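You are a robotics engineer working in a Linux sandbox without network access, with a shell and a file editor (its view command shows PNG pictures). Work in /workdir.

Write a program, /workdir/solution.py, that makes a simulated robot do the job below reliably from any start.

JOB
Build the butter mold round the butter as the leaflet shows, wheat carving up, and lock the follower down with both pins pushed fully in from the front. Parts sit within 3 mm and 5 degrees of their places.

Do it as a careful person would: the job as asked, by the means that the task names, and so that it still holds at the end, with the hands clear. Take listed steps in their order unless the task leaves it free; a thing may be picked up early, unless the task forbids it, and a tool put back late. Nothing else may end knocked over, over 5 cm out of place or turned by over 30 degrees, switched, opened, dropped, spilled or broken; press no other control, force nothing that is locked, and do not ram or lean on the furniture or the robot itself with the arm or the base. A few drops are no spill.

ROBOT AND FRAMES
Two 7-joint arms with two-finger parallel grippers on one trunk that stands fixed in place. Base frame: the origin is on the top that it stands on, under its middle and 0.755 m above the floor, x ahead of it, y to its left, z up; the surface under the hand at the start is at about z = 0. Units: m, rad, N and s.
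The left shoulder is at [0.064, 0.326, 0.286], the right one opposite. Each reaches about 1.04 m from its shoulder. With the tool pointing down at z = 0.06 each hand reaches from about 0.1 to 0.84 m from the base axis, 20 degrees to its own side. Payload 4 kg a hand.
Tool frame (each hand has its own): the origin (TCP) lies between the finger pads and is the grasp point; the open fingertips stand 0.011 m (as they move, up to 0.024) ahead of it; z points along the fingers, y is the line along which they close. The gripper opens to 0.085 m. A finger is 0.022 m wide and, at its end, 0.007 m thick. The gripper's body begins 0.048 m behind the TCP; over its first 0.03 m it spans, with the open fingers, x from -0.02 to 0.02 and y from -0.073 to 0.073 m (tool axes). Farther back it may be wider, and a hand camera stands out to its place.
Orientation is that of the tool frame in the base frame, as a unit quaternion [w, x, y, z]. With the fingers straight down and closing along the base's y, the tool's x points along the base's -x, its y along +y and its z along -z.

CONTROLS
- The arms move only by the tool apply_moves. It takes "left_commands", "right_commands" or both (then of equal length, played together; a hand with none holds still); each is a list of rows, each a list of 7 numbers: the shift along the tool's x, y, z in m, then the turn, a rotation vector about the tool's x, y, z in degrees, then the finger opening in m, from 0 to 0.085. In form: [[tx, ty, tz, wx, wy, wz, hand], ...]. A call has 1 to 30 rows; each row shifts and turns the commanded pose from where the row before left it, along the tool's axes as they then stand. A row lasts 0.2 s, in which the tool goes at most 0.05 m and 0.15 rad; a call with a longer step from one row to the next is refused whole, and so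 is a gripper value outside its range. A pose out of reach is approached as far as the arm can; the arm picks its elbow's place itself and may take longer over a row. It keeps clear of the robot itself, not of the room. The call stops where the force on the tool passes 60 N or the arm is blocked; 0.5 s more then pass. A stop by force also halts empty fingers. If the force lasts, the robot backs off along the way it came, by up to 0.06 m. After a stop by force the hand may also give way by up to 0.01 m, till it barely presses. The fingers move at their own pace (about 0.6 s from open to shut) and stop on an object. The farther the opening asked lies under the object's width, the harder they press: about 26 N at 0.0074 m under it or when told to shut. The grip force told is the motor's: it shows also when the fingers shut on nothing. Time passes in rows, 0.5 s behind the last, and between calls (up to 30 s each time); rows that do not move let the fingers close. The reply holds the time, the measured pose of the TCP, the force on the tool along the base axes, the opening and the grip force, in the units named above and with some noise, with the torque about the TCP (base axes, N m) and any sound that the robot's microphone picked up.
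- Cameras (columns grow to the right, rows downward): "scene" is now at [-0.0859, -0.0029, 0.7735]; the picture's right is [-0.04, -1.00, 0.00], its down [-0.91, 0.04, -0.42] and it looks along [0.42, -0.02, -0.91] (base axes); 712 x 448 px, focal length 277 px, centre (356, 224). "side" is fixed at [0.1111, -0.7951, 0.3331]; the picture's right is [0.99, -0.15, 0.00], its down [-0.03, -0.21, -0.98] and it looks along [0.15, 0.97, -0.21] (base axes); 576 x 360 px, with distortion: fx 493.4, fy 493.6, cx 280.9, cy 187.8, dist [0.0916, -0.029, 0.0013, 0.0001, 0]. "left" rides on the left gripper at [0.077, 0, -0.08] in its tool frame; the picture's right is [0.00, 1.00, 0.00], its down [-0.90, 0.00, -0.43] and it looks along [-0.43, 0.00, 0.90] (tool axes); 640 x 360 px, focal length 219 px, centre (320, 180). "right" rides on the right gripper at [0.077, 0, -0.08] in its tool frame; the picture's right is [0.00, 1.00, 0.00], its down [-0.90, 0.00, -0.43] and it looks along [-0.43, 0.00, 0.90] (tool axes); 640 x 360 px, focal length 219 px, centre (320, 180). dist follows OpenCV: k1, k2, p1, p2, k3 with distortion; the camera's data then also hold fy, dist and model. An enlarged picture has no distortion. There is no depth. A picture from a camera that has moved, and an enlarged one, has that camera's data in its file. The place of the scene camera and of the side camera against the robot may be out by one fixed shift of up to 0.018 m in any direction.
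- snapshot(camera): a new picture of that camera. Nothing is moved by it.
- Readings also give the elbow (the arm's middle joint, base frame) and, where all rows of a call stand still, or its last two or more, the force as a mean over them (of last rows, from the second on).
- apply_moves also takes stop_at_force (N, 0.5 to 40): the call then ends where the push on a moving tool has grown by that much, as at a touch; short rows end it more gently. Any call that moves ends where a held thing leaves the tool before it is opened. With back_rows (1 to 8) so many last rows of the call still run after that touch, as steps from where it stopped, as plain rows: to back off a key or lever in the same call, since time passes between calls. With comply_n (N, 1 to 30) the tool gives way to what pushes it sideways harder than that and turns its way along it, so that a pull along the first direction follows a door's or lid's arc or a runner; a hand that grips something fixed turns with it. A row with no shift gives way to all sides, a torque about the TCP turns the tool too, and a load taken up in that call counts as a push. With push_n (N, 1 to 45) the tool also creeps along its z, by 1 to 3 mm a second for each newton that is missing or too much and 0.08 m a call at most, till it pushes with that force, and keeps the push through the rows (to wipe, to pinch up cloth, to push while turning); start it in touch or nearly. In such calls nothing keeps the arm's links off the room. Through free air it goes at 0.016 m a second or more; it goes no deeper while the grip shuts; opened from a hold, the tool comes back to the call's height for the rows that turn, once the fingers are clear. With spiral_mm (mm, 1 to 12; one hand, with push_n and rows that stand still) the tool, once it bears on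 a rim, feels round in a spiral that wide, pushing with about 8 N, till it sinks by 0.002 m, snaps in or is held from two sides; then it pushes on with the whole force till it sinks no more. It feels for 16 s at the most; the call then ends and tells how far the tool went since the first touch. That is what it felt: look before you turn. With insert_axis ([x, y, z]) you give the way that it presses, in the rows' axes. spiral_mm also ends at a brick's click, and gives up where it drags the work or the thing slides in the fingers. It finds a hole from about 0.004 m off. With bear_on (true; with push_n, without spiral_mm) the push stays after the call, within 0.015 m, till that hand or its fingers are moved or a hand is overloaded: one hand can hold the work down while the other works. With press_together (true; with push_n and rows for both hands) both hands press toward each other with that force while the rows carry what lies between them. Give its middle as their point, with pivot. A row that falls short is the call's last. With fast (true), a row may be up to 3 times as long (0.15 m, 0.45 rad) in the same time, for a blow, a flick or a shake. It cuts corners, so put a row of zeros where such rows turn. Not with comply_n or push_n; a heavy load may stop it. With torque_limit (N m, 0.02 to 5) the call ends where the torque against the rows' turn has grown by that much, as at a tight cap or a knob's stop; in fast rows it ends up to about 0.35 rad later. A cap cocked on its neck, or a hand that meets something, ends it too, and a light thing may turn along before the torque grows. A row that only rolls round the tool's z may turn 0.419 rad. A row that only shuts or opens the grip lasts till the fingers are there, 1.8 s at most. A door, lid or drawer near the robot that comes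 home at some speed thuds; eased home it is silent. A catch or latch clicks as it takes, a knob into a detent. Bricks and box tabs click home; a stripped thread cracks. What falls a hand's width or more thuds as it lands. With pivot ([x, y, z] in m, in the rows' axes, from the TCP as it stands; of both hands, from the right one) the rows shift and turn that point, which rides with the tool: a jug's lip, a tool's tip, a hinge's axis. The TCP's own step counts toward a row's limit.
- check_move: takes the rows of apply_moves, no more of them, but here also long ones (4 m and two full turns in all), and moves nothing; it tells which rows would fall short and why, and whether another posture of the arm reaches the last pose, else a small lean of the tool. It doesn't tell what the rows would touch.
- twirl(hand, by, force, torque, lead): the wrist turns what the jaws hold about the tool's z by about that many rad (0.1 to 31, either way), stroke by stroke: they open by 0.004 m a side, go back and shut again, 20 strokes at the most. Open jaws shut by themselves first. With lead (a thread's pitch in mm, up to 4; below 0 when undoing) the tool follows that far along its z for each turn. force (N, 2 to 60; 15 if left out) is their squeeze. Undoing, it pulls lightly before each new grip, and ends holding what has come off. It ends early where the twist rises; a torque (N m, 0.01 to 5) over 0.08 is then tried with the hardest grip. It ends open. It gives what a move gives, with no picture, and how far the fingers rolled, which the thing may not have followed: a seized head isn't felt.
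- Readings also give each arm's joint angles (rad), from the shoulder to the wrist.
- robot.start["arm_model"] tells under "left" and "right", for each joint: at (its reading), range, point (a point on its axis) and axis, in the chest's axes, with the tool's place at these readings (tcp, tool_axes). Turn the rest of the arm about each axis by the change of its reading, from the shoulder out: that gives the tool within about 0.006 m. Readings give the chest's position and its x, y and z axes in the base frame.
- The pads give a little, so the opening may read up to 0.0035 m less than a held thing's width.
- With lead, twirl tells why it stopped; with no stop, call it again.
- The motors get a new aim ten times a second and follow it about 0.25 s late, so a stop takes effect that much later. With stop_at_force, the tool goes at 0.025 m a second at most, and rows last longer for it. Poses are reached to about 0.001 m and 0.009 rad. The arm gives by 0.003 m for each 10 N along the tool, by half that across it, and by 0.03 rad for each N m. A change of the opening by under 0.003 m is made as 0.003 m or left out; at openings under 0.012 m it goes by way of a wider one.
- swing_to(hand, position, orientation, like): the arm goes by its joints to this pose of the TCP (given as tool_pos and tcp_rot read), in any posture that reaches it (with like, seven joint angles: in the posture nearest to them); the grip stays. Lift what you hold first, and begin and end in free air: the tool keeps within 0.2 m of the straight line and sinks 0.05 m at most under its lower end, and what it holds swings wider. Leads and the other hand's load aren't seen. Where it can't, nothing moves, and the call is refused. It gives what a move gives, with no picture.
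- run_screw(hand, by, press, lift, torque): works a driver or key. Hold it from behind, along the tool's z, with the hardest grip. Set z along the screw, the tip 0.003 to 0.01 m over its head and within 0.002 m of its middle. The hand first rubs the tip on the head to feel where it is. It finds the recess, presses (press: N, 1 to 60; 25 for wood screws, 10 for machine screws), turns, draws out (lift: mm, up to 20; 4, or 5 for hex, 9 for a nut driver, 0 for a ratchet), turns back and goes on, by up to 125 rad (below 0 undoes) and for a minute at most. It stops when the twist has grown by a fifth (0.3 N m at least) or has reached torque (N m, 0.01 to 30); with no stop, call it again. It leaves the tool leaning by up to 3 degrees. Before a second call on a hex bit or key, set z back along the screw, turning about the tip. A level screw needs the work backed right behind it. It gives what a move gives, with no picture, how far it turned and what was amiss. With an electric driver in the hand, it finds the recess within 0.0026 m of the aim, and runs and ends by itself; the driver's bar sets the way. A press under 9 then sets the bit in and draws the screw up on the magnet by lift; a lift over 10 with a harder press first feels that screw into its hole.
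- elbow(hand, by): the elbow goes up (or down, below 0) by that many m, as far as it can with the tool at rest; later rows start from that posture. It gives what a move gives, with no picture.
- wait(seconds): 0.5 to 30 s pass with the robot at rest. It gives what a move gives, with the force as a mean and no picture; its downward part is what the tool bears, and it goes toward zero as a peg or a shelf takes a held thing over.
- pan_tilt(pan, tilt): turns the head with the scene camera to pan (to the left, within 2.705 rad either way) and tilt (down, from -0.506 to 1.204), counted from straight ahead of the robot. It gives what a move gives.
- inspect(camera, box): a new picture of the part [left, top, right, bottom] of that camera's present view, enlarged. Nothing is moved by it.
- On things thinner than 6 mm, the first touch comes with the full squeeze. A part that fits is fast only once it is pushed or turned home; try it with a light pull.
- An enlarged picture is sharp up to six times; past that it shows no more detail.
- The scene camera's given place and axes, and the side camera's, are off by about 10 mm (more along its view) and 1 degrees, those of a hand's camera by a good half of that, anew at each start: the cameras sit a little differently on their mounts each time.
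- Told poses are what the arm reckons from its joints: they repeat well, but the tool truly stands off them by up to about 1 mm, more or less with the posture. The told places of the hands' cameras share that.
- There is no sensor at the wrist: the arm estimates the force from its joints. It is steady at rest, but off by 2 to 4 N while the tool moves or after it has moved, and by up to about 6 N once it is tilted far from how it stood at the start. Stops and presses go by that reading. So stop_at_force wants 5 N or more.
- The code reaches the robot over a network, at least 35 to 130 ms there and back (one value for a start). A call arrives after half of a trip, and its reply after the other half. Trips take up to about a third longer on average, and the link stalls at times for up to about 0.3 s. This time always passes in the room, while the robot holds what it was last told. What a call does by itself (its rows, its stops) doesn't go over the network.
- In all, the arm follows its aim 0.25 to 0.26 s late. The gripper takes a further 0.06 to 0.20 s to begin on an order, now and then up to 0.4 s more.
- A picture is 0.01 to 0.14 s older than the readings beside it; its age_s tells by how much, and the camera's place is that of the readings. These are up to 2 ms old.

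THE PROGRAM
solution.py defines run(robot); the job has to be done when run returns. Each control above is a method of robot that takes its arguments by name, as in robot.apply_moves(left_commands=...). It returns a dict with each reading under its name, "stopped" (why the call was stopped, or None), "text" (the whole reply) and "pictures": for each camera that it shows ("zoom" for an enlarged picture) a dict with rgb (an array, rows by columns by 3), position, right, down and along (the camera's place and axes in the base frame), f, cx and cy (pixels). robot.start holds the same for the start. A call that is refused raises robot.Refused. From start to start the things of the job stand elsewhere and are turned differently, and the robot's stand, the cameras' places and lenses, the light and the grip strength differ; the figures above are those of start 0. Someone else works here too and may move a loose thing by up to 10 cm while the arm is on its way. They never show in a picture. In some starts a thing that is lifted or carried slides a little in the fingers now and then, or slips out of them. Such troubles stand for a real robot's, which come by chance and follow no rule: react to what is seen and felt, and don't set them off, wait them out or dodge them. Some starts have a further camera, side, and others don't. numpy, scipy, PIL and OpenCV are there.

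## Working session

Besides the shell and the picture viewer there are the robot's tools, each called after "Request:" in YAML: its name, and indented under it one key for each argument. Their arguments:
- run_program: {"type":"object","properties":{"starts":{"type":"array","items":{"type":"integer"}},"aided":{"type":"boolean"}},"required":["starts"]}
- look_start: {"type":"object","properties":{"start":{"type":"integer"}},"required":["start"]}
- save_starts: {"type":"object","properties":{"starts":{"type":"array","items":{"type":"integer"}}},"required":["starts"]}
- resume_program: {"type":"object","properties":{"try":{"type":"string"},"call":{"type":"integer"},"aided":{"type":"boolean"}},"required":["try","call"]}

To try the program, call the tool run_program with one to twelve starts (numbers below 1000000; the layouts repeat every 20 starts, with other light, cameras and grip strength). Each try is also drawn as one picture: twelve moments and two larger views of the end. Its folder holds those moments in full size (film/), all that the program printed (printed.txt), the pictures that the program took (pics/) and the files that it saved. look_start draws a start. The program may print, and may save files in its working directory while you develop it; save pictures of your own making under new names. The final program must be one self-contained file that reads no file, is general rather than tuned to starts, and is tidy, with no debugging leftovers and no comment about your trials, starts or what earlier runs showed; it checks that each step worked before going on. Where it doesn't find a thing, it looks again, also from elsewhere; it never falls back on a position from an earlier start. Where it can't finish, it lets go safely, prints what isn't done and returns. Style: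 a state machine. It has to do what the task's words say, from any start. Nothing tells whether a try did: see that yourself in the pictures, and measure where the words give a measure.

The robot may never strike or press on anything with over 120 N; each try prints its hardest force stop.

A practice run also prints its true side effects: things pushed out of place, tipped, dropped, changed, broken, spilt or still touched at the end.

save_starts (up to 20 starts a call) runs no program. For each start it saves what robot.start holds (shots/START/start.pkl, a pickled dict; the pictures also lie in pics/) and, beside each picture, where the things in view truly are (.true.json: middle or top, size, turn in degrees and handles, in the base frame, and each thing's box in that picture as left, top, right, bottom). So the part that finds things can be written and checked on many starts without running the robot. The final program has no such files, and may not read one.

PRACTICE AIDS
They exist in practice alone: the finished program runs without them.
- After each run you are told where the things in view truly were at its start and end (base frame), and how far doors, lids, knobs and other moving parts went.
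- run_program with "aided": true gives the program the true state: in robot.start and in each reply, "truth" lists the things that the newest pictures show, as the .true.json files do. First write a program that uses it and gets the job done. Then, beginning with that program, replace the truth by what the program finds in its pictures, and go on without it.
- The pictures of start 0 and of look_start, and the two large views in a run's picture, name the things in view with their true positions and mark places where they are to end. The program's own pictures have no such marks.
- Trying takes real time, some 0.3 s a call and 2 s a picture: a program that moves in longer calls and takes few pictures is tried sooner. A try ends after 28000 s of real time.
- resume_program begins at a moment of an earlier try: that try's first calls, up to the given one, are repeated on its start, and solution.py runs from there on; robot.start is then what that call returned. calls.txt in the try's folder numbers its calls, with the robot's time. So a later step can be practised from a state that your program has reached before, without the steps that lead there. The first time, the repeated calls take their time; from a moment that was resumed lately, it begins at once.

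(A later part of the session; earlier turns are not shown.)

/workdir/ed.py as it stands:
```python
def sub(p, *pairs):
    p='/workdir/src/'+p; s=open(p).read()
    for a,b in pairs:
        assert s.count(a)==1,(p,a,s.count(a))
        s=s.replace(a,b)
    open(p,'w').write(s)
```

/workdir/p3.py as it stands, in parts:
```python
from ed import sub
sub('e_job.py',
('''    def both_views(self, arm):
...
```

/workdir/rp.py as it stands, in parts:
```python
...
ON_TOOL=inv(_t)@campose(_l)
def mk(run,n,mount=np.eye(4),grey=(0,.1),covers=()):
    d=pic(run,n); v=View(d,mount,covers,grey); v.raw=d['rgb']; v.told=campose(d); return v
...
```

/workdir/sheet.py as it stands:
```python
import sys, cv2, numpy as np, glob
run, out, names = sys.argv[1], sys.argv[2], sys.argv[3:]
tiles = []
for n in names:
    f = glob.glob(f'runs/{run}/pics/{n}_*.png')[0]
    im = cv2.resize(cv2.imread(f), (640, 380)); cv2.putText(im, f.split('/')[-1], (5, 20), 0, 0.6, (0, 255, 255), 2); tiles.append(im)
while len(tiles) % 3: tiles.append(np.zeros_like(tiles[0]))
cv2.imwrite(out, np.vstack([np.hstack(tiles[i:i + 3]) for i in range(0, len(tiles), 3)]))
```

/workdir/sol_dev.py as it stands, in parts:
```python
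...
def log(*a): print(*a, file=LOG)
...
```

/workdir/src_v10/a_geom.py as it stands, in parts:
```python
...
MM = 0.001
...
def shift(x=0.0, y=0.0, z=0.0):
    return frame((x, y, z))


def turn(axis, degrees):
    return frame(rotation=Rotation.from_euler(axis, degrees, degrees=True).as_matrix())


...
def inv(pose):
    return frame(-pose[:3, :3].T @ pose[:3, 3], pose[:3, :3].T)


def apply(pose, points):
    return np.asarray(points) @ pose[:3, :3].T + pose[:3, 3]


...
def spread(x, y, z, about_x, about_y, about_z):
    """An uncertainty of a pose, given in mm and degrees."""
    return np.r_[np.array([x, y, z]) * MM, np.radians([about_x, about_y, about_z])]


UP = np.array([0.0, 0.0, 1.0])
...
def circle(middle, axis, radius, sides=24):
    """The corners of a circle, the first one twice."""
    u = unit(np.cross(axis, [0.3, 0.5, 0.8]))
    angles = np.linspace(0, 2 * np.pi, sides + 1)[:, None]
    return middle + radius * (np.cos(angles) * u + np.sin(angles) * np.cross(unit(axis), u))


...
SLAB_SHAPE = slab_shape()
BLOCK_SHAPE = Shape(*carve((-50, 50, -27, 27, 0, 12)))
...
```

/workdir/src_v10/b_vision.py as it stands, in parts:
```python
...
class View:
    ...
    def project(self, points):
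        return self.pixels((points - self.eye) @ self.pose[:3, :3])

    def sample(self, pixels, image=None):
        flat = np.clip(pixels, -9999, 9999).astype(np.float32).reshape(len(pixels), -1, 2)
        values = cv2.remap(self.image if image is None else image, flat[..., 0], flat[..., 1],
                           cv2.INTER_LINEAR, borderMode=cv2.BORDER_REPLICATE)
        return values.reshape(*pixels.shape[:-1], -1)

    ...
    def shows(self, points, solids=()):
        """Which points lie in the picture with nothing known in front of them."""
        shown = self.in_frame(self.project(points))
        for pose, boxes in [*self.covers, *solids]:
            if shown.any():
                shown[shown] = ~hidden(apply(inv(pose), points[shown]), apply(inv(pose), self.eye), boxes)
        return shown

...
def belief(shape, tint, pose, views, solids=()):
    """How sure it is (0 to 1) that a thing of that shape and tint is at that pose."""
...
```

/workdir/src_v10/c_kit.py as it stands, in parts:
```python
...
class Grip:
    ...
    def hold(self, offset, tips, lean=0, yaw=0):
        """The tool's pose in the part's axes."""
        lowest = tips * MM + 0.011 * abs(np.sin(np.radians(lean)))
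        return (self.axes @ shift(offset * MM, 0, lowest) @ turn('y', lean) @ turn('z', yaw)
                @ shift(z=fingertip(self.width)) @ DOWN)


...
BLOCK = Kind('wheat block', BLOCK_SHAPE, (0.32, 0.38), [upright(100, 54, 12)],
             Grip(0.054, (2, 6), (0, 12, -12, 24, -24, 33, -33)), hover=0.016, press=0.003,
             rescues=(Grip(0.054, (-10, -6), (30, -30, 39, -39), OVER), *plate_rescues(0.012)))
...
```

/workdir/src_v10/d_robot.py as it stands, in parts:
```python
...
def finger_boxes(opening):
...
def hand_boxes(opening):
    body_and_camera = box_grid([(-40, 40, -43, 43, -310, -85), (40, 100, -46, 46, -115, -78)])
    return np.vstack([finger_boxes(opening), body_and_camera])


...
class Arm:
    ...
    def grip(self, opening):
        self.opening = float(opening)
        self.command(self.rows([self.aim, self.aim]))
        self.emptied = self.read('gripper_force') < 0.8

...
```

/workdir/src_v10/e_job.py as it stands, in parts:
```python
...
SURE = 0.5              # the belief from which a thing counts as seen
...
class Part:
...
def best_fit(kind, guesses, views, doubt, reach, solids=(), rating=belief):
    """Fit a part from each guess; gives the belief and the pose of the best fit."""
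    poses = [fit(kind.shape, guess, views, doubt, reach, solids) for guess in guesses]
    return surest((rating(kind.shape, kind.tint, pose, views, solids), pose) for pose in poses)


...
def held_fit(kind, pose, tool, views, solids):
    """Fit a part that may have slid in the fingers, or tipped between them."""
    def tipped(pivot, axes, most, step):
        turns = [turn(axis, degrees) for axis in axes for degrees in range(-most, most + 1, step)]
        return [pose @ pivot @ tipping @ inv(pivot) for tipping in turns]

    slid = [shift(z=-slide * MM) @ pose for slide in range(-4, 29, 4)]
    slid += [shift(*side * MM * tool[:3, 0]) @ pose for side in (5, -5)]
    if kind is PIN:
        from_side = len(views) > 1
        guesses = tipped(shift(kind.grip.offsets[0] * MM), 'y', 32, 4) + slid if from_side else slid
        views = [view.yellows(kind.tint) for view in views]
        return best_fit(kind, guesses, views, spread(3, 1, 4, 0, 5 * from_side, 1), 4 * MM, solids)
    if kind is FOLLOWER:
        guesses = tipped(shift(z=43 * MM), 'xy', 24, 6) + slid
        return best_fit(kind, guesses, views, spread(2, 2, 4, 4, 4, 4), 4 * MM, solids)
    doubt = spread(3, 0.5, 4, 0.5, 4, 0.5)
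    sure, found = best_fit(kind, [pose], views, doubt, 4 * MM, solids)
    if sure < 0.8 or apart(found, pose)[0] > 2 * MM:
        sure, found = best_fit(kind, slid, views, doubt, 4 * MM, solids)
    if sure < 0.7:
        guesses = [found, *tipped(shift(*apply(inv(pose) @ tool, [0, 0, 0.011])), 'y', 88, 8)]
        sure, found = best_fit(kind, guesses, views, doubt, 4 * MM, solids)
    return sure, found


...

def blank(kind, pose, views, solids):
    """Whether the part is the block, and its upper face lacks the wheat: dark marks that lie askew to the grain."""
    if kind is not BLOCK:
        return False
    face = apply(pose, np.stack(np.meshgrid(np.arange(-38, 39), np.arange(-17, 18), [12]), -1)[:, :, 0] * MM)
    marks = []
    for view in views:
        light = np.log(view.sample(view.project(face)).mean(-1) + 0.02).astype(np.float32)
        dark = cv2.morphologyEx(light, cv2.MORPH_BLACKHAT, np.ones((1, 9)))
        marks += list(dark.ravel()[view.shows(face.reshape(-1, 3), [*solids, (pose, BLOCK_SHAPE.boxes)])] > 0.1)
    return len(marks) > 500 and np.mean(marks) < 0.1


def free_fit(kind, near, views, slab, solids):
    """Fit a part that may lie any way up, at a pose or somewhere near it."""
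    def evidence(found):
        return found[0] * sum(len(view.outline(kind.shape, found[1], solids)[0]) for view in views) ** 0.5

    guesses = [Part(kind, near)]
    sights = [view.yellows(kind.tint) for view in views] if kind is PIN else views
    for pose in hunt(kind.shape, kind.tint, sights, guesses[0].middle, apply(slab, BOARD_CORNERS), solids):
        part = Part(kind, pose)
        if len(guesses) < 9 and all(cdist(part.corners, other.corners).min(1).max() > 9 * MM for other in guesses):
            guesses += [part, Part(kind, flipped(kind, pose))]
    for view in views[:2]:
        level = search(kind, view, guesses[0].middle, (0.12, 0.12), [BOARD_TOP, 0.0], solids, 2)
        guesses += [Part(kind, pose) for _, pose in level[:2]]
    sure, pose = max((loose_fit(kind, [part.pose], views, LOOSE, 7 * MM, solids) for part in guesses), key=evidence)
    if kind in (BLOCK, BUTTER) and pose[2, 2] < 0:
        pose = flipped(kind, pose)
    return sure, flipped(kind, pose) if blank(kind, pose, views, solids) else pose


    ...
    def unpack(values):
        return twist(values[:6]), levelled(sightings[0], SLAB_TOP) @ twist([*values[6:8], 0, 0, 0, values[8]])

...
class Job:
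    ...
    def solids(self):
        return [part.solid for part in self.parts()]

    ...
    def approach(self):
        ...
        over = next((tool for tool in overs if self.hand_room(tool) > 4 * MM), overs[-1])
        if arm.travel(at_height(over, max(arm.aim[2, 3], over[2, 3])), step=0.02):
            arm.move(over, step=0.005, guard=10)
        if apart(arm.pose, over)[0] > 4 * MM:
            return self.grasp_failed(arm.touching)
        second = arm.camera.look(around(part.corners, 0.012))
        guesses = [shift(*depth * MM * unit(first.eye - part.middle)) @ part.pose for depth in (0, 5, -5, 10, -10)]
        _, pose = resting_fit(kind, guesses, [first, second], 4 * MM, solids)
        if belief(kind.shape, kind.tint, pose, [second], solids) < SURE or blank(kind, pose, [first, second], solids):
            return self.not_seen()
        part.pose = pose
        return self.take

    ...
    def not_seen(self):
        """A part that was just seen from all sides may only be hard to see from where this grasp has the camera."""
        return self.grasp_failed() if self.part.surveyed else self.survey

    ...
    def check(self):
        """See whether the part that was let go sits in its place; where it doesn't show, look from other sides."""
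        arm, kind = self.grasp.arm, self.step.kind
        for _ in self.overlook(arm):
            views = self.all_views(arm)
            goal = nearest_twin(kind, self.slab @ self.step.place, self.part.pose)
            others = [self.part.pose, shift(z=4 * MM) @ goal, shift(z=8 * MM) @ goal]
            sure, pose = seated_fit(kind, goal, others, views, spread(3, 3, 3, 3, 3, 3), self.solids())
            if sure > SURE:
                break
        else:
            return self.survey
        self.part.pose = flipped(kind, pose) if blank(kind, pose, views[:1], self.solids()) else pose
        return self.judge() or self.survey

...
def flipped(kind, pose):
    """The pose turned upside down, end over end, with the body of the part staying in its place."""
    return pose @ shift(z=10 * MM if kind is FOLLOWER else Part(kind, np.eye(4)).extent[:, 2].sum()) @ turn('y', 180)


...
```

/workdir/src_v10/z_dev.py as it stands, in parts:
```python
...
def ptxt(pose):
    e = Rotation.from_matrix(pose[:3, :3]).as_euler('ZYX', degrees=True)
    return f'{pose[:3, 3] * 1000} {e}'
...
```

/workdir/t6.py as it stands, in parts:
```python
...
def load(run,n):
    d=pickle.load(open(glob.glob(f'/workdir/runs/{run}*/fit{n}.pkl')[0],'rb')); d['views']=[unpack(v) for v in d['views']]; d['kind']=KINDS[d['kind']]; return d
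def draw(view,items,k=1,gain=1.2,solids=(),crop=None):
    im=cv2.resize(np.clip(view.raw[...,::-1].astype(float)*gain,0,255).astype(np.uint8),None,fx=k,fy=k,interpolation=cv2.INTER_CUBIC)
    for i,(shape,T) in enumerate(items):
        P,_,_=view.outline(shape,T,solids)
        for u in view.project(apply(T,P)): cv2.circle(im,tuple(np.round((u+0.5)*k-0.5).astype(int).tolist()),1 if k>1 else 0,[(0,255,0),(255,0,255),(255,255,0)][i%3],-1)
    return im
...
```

```bash
cd /workdir && cat > rp14.py <<'EOF'
from rp import *
run='067_start913'
L,R,S=pickle.load(open('v/cal913.pkl','rb')); slab=L[2]; solids=[(slab,SLAB_SHAPE.bulk)]
ns=(216,217,218)
views=[mk(run,n,c[0],c[1]) for n,c in zip(ns,(L,R,S))]
tool=views[0].told@inv(ON_TOOL)
views[0].covers=[(tool,finger_boxes(.054))]
for v in views[1:]: v.covers=[(tool,hand_boxes(.054))]
g=tool@inv(BLOCK.grip.hold(0,2,0)); print(ptxt(g),ptxt(tool))
res=[]
for dx in range(-18,19,6):
  for dz in (-12,-6,0,6):
    for tip in (-16,-8,0,8,16):
        s,p=best_fit(BLOCK,[g@shift(dx*MM,0,dz*MM)@turn('y',tip)],views,spread(3,.5,4,.5,4,.5),4*MM,solids); res.append((s,p,dx,dz,tip))
res.sort(key=lambda r:-r[0])
for r in res[:6]: print(round(r[0],2),r[2:],ptxt(inv(g)@r[1]))
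ims=[cv2.resize(draw(v,[(BLOCK_SHAPE,res[0][1]),(BLOCK_SHAPE,g)],2,solids=solids),(900,540)) for v in views]
cv2.imwrite('v/s.png',np.vstack([np.hstack(ims[:2]),np.hstack([ims[2],ims[2]*0])]))
EOF
python3 rp14.py
```

```text
[ 269.1  -129.11   83.54] [89.88  0.14  0.18] [ 269.17 -129.06  105.45] [-90.12  -0.14 179.82]
0.91 (0, -6, 8) [ 1.93  1.41 -7.65] [-0.13  4.59 -0.42]
0.66 (0, -12, 8) [  1.2    0.18 -10.61] [-1.    6.88 -0.49]
0.59 (6, -12, 0) [  5.24  -0.13 -12.69] [0.58 1.08 0.11]
0.58 (0, -6, 16) [ 0.86 -0.17 -5.73] [-0.11 15.43 -0.01]
0.58 (6, -6, 8) [ 5.13  0.9  -7.52] [ 0.14  7.46 -0.09]
0.57 (-6, -6, 8) [-4.34  0.97 -6.24] [0.34 7.09 0.04]
```

View /workdir/v/s.png

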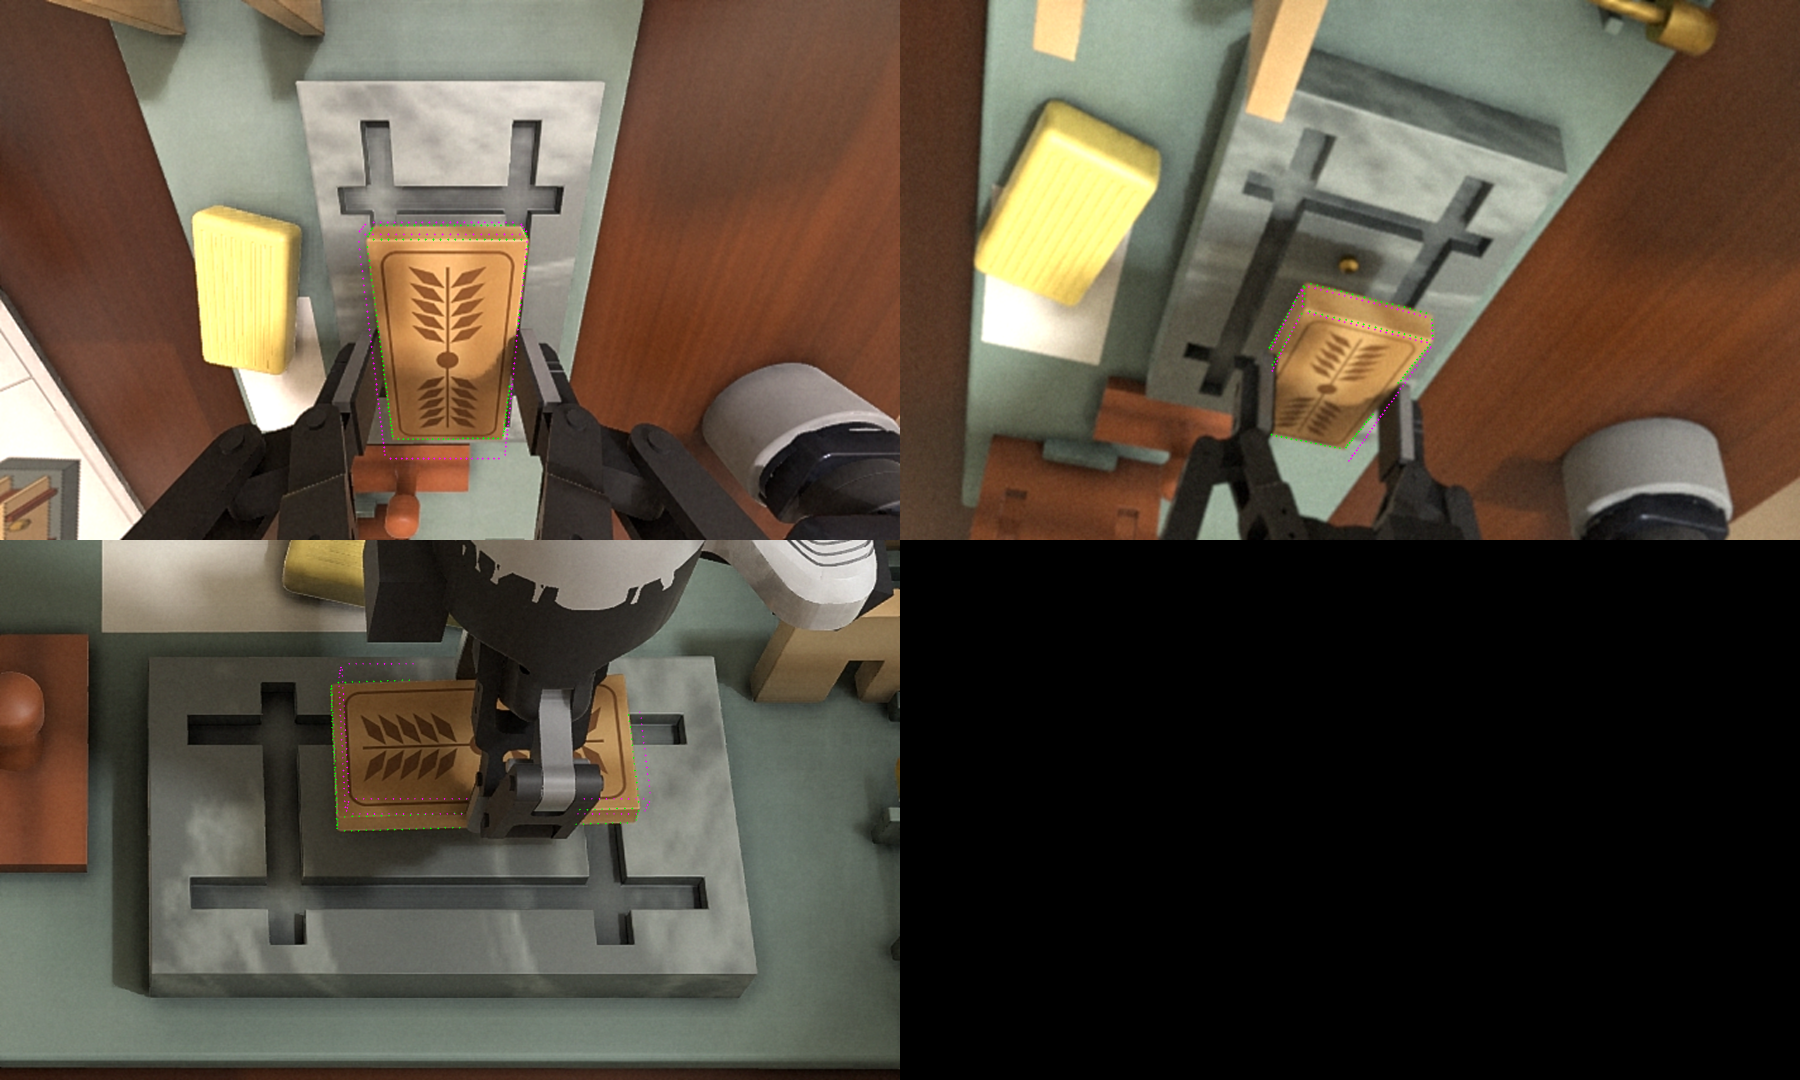

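```bash
cd /workdir && cat > e9.py <<'EOF'
from ed import sub
sub('e_job.py',
('''    doubt = spread(3, 0.5, 4, 0.5, 4, 0.5)
''','''    doubt, tips = spread(3, 0.5, 4, 0.5, 4, 0.5), shift(*apply(inv(pose) @ tool, [0, 0, 0.011]))
'''),
('''    if sure < 0.7:
        guesses = [found, *tipped(shift(*apply(inv(pose) @ tool, [0, 0, 0.011])), 'y', 88, 8)]
        sure, found = best_fit(kind, guesses, views, doubt, 4 * MM, solids)
''','''    if sure < 0.8:
        both = [shift(z=-slide * MM) @ guess for slide in range(4, 17, 4) for guess in tipped(tips, 'y', 12, 6)]
        sure, found = best_fit(kind, [found, *both], views, doubt, 4 * MM, solids)
    if sure < 0.7:
        sure, found = best_fit(kind, [found, *tipped(tips, 'y', 88, 8)], views, doubt, 4 * MM, solids)
'''),
('''def blank(kind, pose, views, solids):
    """Whether the part is the block, and its upper face lacks the wheat: dark marks that lie askew to the grain."""
    if kind is not BLOCK:
        return False
    face = apply(pose, np.stack(np.meshgrid(np.arange(-38, 39), np.arange(-17, 18), [12]), -1)[:, :, 0] * MM)
    marks = []
    for view in views:
        light = np.log(view.sample(view.project(face)).mean(-1) + 0.02).astype(np.float32)
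        dark = cv2.morphologyEx(light, cv2.MORPH_BLACKHAT, np.ones((1, 9)))
        marks += list(dark.ravel()[view.shows(face.reshape(-1, 3), [*solids, (pose, BLOCK_SHAPE.boxes)])] > 0.1)
    return len(marks) > 500 and np.mean(marks) < 0.1
''','''def other_way_up(kind, pose, views, solids):
    """Whether the part is the block with its faces swapped: the carving has a dark disc, the underside two holes."""
    def darkness(z, *places):
        found = []
        for view, x in itertools.product(views, places):
            rings = [apply(pose, circle(np.array([x, 0, z]) * MM, UP, radius * MM, 12)) for radius in (2, 7.5)]
            if view.shows(rings[1], [*solids, (pose, BLOCK_SHAPE.boxes)]).all():
                spot, round_it = (view.sample(view.project(ring)).mean() + 0.02 for ring in rings)
                found.append(np.log(round_it / spot))
        return max(np.median(found), 0.0) if found else 0.0

    def holes_over_disc(z):
        return darkness(z, 30, -30) - darkness(z, 0)

    return kind is BLOCK and holes_over_disc(12) - holes_over_disc(0) > 0.15
'''),
('''    return sure, flipped(kind, pose) if blank(kind, pose, views, solids) else pose
''','''    return sure, flipped(kind, pose) if other_way_up(kind, pose, views, solids) else pose
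'''),
('''        if belief(kind.shape, kind.tint, pose, [second], solids) < SURE or blank(kind, pose, [first, second], solids):
            return self.not_seen()
''','''        sure = belief(kind.shape, kind.tint, pose, [second], solids)
        if sure < SURE or other_way_up(kind, pose, [first, second], solids):
            return self.not_seen()
'''),
('''if blank(kind, pose, views[:1], self.solids()) else pose''','''if other_way_up(kind, pose, views, self.solids()) else pose'''),
)
EOF
python3 e9.py; grep -n "blank" src/*.py; cat > rp15.py <<'EOF'
from rp import *
from collections import Counter
cnt=Counter()
for f in sorted(glob.glob('/workdir/runs/*/fit*.pkl')):
    try: d=pickle.load(open(f,'rb'))
    except Exception: continue
    if d.get('kind')!='wheat block' or 'views' not in d: continue
    try: views=[unpack(v) for v in d['views']]
    except Exception: continue
    pose=d['pose'] if d['pose'][2,2]>0 else flipped(BLOCK,d['pose'])
    t=d.get('truth')
    if not t or pose[2,2]<.9 or np.linalg.norm(apply(pose,[0,0,.006])-t[0]['centre'])>.006: continue
    up=t[0]['tilt']<40
    k=(up,bool(other_way_up(BLOCK,pose,views,d['solids'])),bool(other_way_up(BLOCK,flipped(BLOCK,pose),views,d['solids'])))
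    cnt[k]+=1
    if k not in ((True,False,True),(False,True,False)): print(f[14:],k,len(views),t[0]['tilt'],ptxt(pose))
print(cnt)
L,R,S=pickle.load(open('v/cal913.pkl','rb')); cases=pickle.load(open('v/cases913.pkl','rb'))
for (ns,pose),cam in zip(cases,(R,R,R,L)):
    views=[mk('067_start913',n,cam[0],cam[1]) for n in ns]
    print(ns,other_way_up(BLOCK,pose,views,()),other_way_up(BLOCK,flipped(BLOCK,pose),views,()))
EOF
python3 rp15.py; python3 rp13.py | grep "^(216"
```

```text
024_start24/fit164.pkl (True, False, False) 2 0 [264.3   30.36  82.02] [-89.93   0.83   0.12]
024_start30/fit143.pkl (True, False, False) 1 0 [173.4  219.28  11.06] [76.04 -0.04 -9.4 ]
024_start30/fit168.pkl (True, False, False) 1 0 [174.6  220.47  11.16] [76.03  0.    0.  ]
024_start30/fit169.pkl (True, False, False) 1 0 [174.32 220.45  10.8 ] [75.94 -0.01  2.3 ]
024_start32/fit130.pkl (True, False, False) 1 12 [177.07 245.91  10.01] [ 21.9  -10.19   7.41]
024_start32/fit58.pkl (True, False, False) 1 12 [173.59 249.97  10.96] [16.92 -0.44  2.02]
031_start6/fit2.pkl (True, False, False) 2 0 [175.11 219.17  12.08] [71.49  0.    0.  ]
031_start6/fit3.pkl (True, False, False) 1 0 [175.18 219.56  12.27] [71.44  0.   -0.04]
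031_start6/fit5.pkl (True, False, False) 2 1 [266.41  29.62  83.8 ] [-89.6    0.22  -0.31]
036_start9/fit5.pkl (False, False, False) 1 165 [438.09 203.09  11.22] [95.79 -2.64 -9.13]
052_start610/fit5.pkl (True, False, False) 3 0 [215.09 -70.11  81.38] [-90.02  -0.83  -0.1 ]
Counter({(True, False, True): 701, (False, True, False): 11, (True, False, False): 10, (False, False, False): 1})
[71, 74, 78, 81] False True
[167, 170, 173, 176] True False
[232, 235, 238, 241] False True
[310, 313, 316, 319] True False
(216, 217, 218) 0.91 0 0 [ 267.67 -127.2    75.9 ] [89.77  4.72 -0.24] hold [-4.28 -1.63 29.3 ] [-179.91    4.58  179.59] lowest 10.6
(216, 217, 218) 0.66 33 0 [ 268.16 -143.93  129.77] [111.79  88.42  21.8 ] hold [24.68 -1.26 14.25] [175.89  88.39 176.3 ] lowest -83.6
(216, 217, 218) 0.63 24 0 [ 268.02 -143.65  118.56] [105.34  88.28  15.34] hold [13.52 -1.25 14.2 ] [176.05  88.2  176.33] lowest -83.4
```

```bash
cd /workdir && python3 sheet.py 067_start950 v/s.png 131 158 180 204 213 526; ls runs/066_start905/pics/*.png | xargs -n1 basename | sed 's/.png//' | tr '\n' ' ' | cut -c600-2000
```

```text
205_zoom 207_right 208_zoom 209_zoom 216_right 217_zoom 218_zoom 222_zoom 226_left 229_left 231_left 237_left 238_zoom 239_zoom 242_left 243_zoom 244_zoom 251_left 252_zoom 253_zoom 258_zoom 261_right 264_right 266_right 278_right 282_right 285_right 288_right 291_zoom 292_zoom 295_right 302_right 305_right 308_right 311_right 314_zoom 315_zoom 318_right 321_right 327_right 330_right 333_right 337_right 339_zoom 340_zoom 343_left 347_left 353_right 356_right 359_right 362_right 367_zoom 368_zoom 371_right 377_right 380_right 384_right 387_right 389_zoom 390_zoom 393_zoom 400_right 403_right 406_right 409_right 413_zoom 414_zoom 418_right 424_right 427_right 430_right 433_right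 438_zoom 439_zoom 442_zoom 448_right 451_right 454_right 457_right 459_zoom 461_zoom 464_left 467_zoom 469_left 475_left 476_zoom 477_zoom 479_left 480_zoom 481_zoom 488_left 489_zoom 490_zoom 495_zoom 498_zoom 501_zoom 503_right 509_right 510_zoom 511_zoom 513_right 514_zoom 515_zoom 517_right 518_zoom 519_zoom 525_right 527_zoom 528_zoom 533_zoom 536_zoom 539_zoom 541_left 547_left 548_left 549_zoom 550_zoom 552_left 553_zoom 554_zoom 557_left 558_zoom 559_zoom 566_left 567_zoom 568_zoom 577_left 578_zoom 579_zoom 585_zoom 593_zoom 596_zoom 608_zoom 611_zoom 613_left 619_left 622_left 624_left 625_zoom 626_zoom 628_left 629_zoom 630_zoom 633_left 634_zoom 635_zoom 642_left 643_zoom 644_zoom 653_left 654_
```

View /workdir/v/s.png

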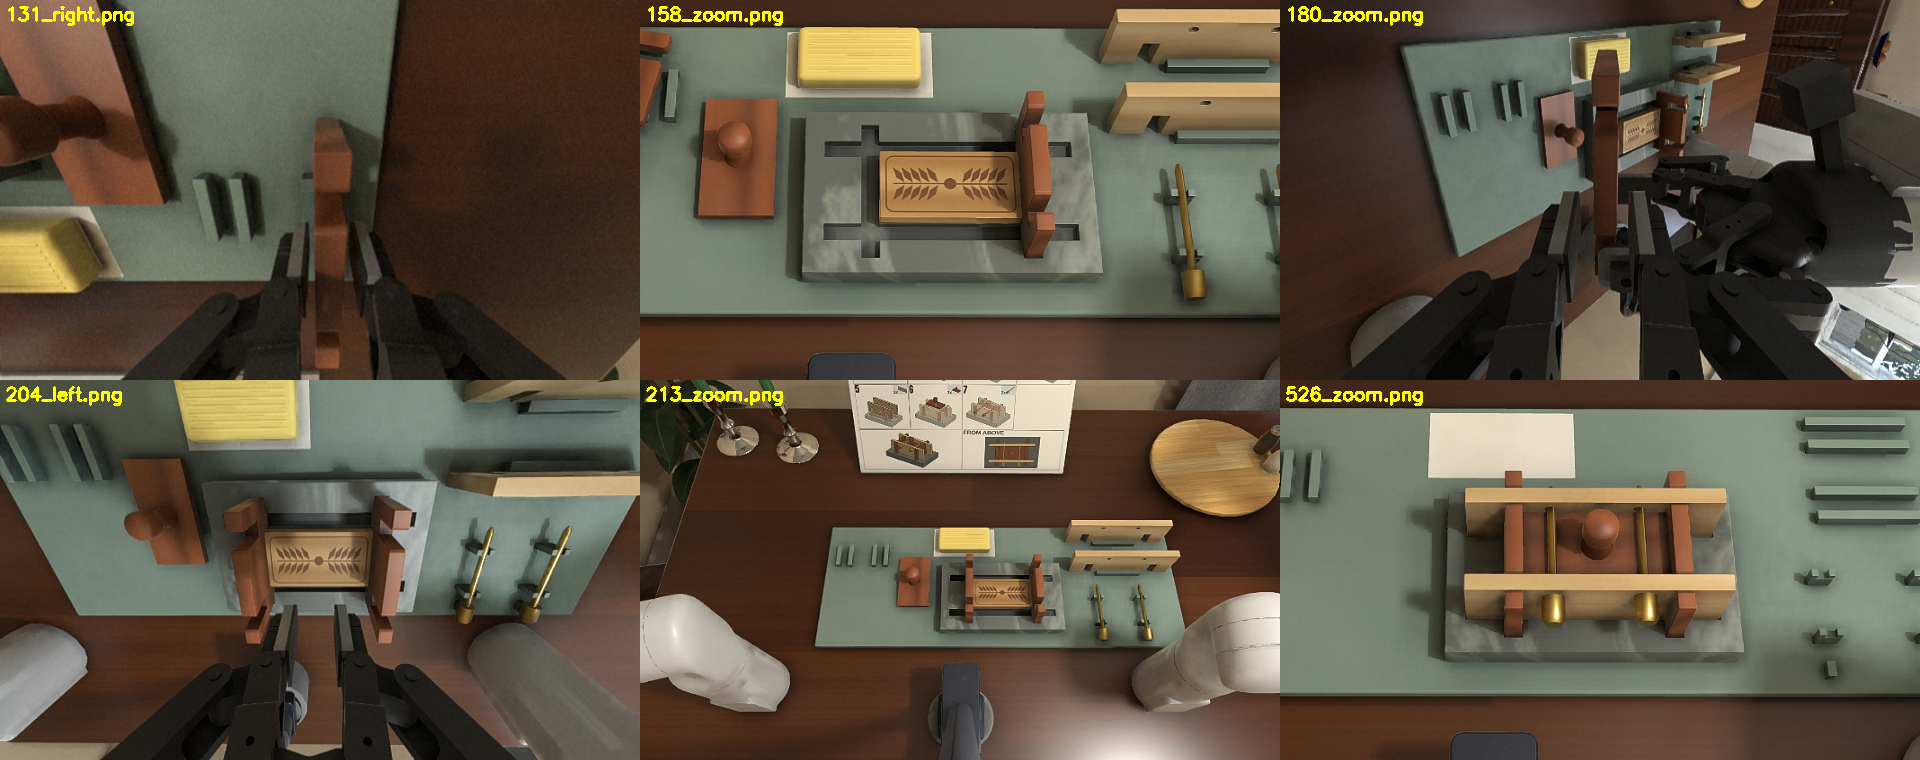

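```bash
cd /workdir && python3 sheet.py 066_start905 v/s.png 266 278 285 295 318 321 343 347 371 393 418 442 448 464 469
```

```text
(no output)
```

View /workdir/v/s.png

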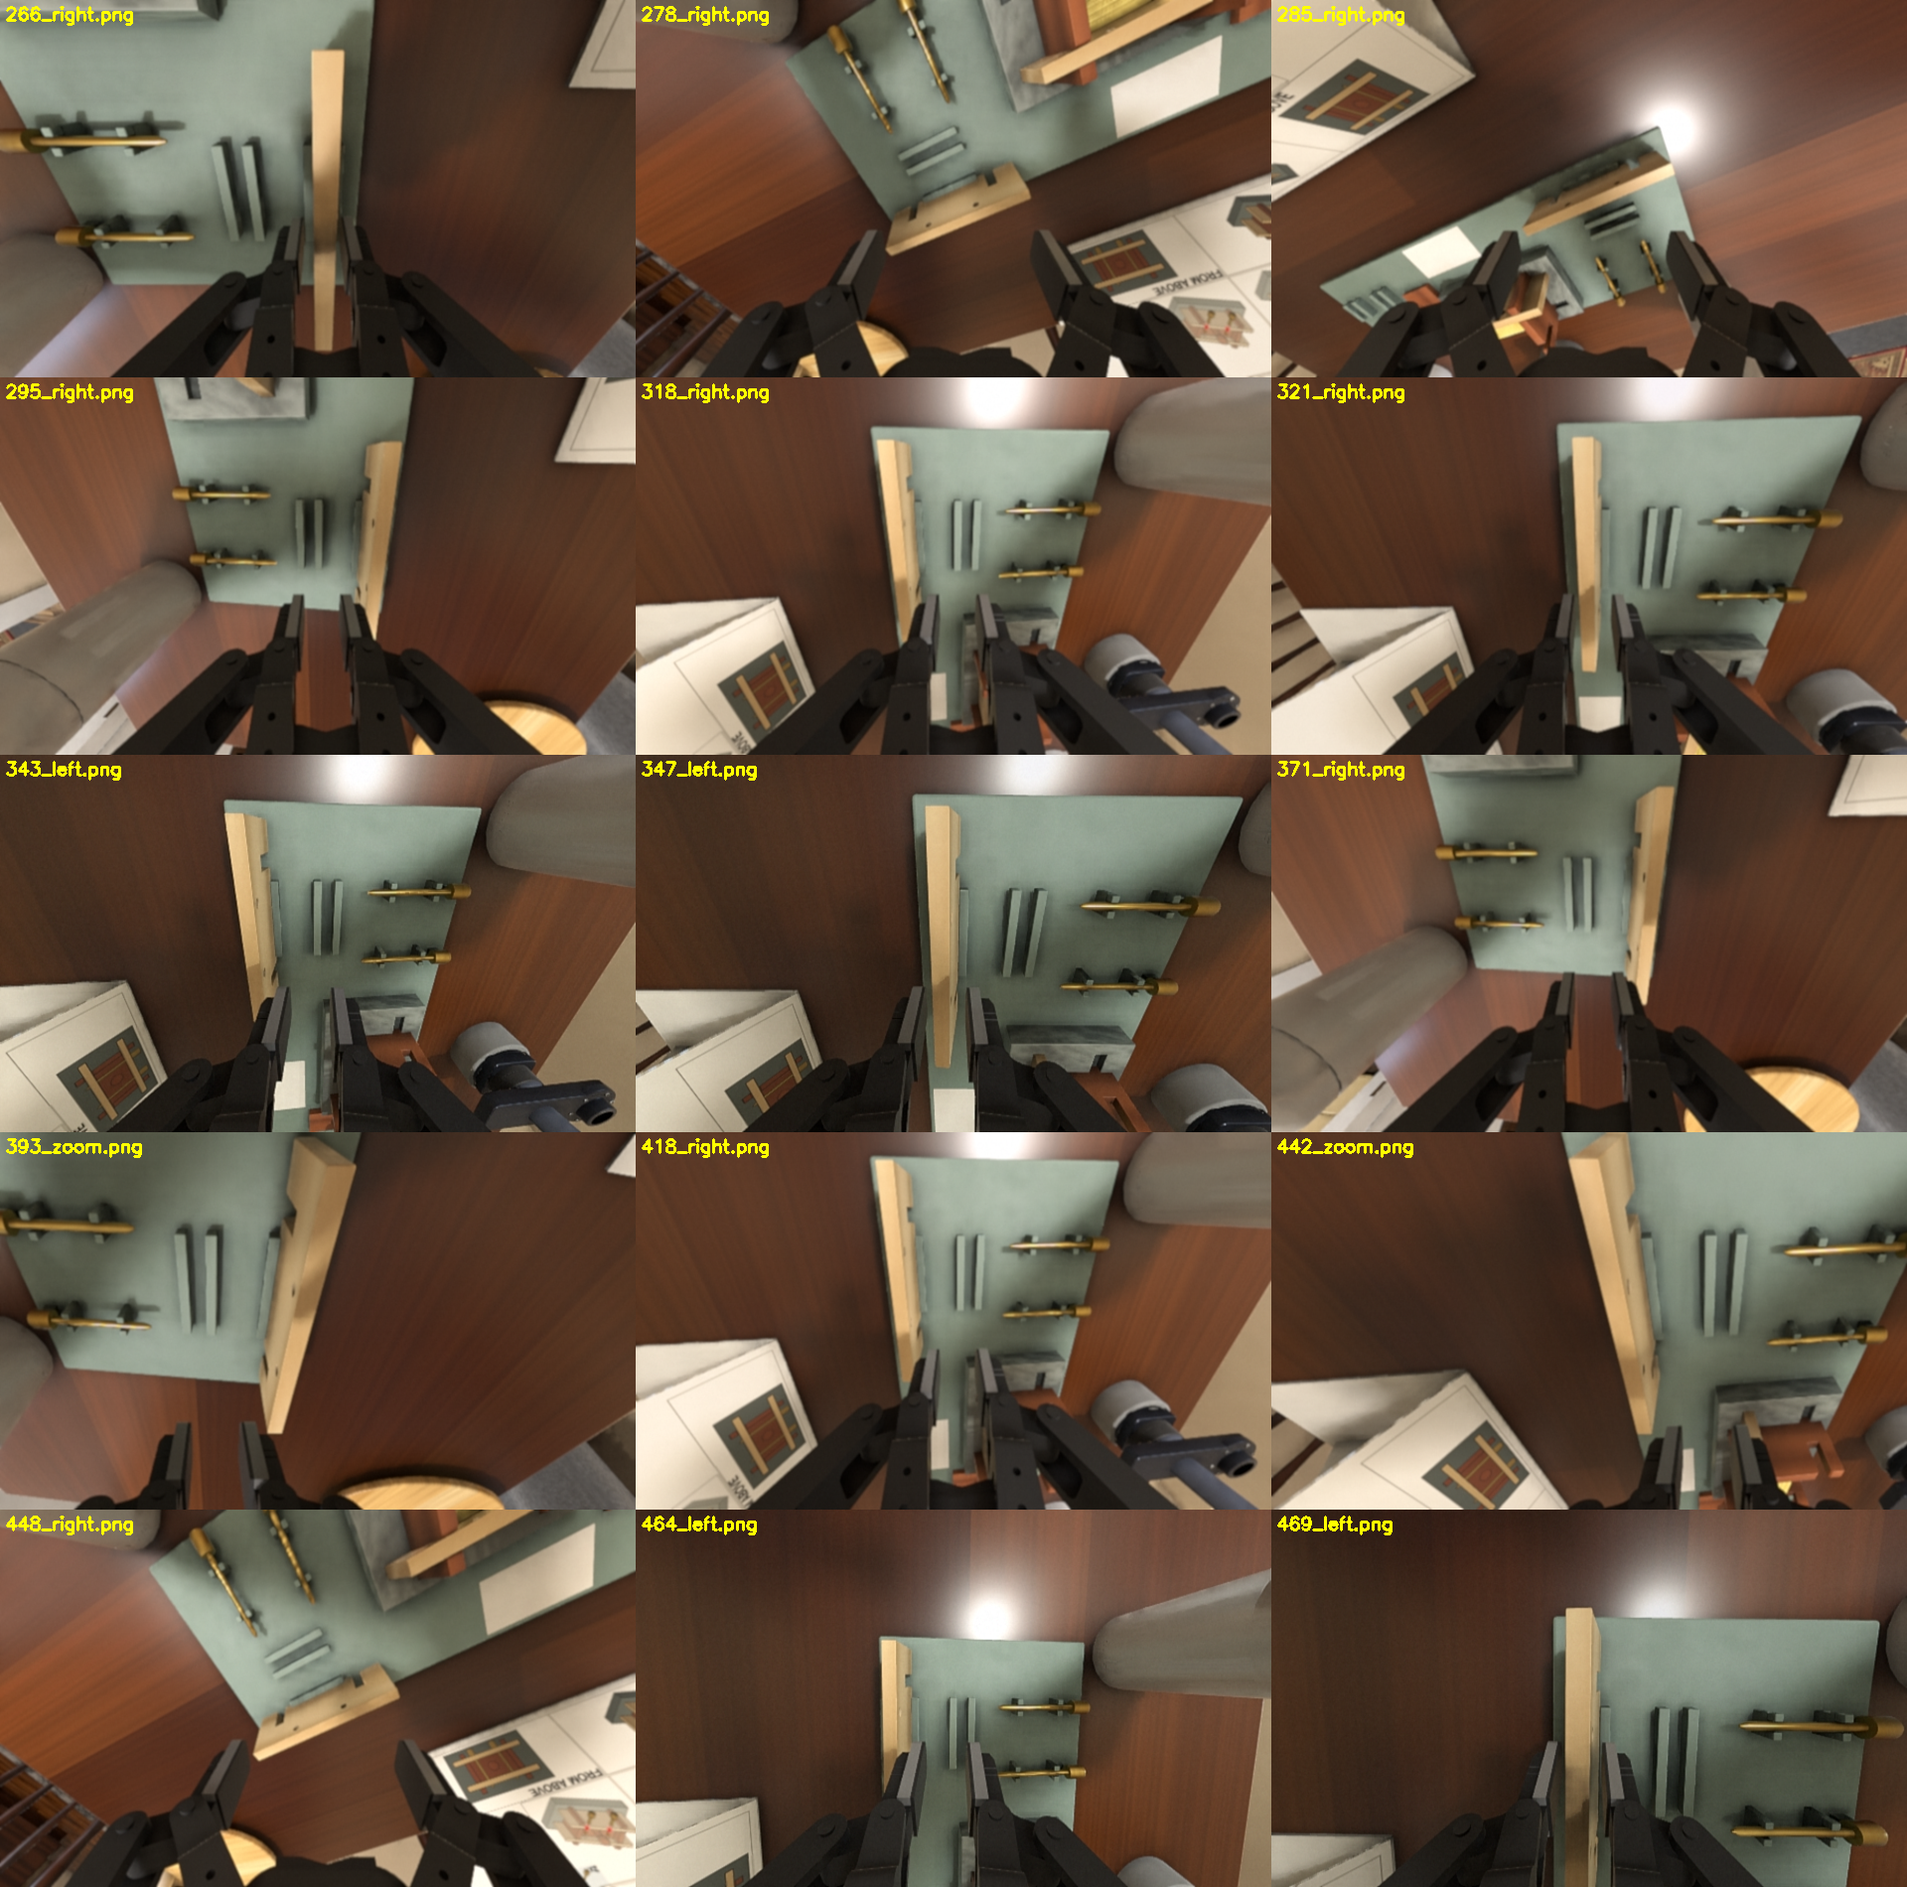

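```bash
cd /workdir && ls runs/066_start905/pics/*.png | xargs -n1 basename | sed 's/.png//' | tr '\n' ' ' | cut -c1-260; sed -n 140,215p src/b_vision.py
```

```text
000_left 000_right 000_scene 000_side 002_scene 009_zoom 012_left 015_left 017_left 020_left 023_left 026_left 031_right 034_right 036_right 040_right 042_right 046_right 049_zoom 050_zoom 054_zoom 058_zoom 060_right 067_right 068_zoom 069_zoom 072_right 073_z
    return placed(state)[0]


def support(shape, pose, views, solids=()):
    """How well the pictures bear out the shape's edges (0 to 1), in each of its three directions."""
    totals, counts = np.zeros(3), np.zeros(3)
    for view in views:
        points, ways, normals = view.outline(shape, pose, solids)
        if len(points):
            span = max(1.2, 0.8 * MM * view.pixels_per_m(pose))
            offsets, clear = view.nearest_edges(view.project(apply(pose, points)), normals, span)
            totals += np.bincount(np.abs(ways).argmax(1), clear * np.exp(-0.5 * (offsets / span) ** 2), 3)
            counts += np.bincount(np.abs(ways).argmax(1), minlength=3)
    if counts.sum() < 20:
        return 0.0
    return np.exp(np.average(np.log((totals + 0.5) / (counts + 0.5)), weights=np.sqrt(counts)))


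def spot(view, plan, height, tint, middle, extent, count):
    """The likeliest places, around a middle, of a level outline of that height and tint.

    The outline is a row of rectangles (x of the middle, length, width), in mm.
    """
    cell, plan = 1.5 * MM, np.array(plan) * MM
    radius = np.hypot(np.abs(plan[:, 0]) + plan[:, 1] / 2, plan[:, 2] / 2).max()
    xs, ys = (np.arange(-half - radius, half + radius, cell) for half in extent)
    grid = np.stack(np.meshgrid(middle[0] + xs, middle[1] + ys, [height], indexing='ij'), -1)[:, :, 0]
    pixels = view.project(grid)
    blur = max(0.3, 0.4 * cell * view.pixels_per_m(shift(*middle[:2], height)))
    level = view.sample(pixels, cv2.GaussianBlur(view.image, (0, 0), blur))
    shown = view.in_frame(pixels).astype(np.float32)
    tinted = (view.likeness(level, tint) * shown).astype(np.float32)
    slopes = np.stack(np.gradient(level @ OPPONENT, axis=(0, 1))) * (shown / (0.1 + level.mean(-1)))[..., None]
    tensor = np.einsum('ixyc,jxyc->ijxy', slopes, slopes)
    reach = int(radius / cell) + 2
    cells = np.stack(np.mgrid[-reach:reach + 1, -reach:reach + 1], -1)[:, :, None] * cell

    def mean_over(image, masks):
        means = [cv2.filter2D(image, -1, (mask / mask.sum()).astype(np.float32), borderType=cv2.BORDER_CONSTANT)
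                 for mask in np.moveaxis(masks, -1, 0)]
        return np.mean(means, axis=0)

    yaws, scores = np.arange(0, 360 if plan[:, 0].any() else 180, 3), []
    for yaw in yaws:
        axes = turn('z', yaw)[:2, :2].astype(np.float32)
        beyond = np.abs(cells @ axes - plan[:, :2] * [1, 0]) - plan[:, 1:] / 2
        steep = np.sqrt(np.abs(np.einsum('ia,ja,ijxy->axy', axes, axes, tensor)))
        score = mean_over(tinted, (beyond < 0).all(-1))
        for a in (0, 1):
            lines = cv2.dilate(np.clip((steep[a] - steep[1 - a]) / 0.08, 0, 1), np.ones((3, 3)))
            score *= 0.15 + mean_over(lines, (np.abs(beyond[..., a]) < 0.75 * cell) & (beyond[..., 1 - a] < 0))
        scores.append(score)
    best, turns, places = np.max(scores, 0), yaws[np.argmax(scores, 0)], []
    least = 0.3 * best.max()
    while len(places) < count and best.max() > least:
        i, j = np.unravel_index(best.argmax(), best.shape)
        places.append(shift(*grid[i, j, :2]) @ turn('z', turns[i, j]))
        best[max(0, i - 6):i + 7, max(0, j - 6):j + 7] = 0
    return places


def tinted_space(views, tint, grid, board, solids):
    """How far (0 to 1) each point of a grid has the tint in all the views that show it, two at least.

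    Beyond the board's corners a tint counts for less, where the table has it too.
    """
    values = []
    for view in views:
        tinted = view.likeness(view.image, tint).astype(np.float32)
        table = cv2.fillConvexPoly(np.ones_like(tinted), view.project(board).astype(np.int32), 0) > 0
        tinted[table] = np.minimum(tinted[table], max(0.4, 1 - 2 * np.median(np.r_[0, tinted[table]])))
        values.append(view.sample(view.project(grid), cv2.GaussianBlur(tinted, (0, 0), 0.8))[..., 0])
    values, space = np.array(values), np.zeros(grid.shape[:-1])
    likely = (values > 0.25).sum(0) >= 2
    shown = np.array([view.shows(grid[likely], solids) for view in views])
    space[likely] = (shown.sum(0) >= 2) * np.prod((values[:, likely] + 0.02) ** shown, 0) ** (1 / shown.sum(0).clip(1))
```

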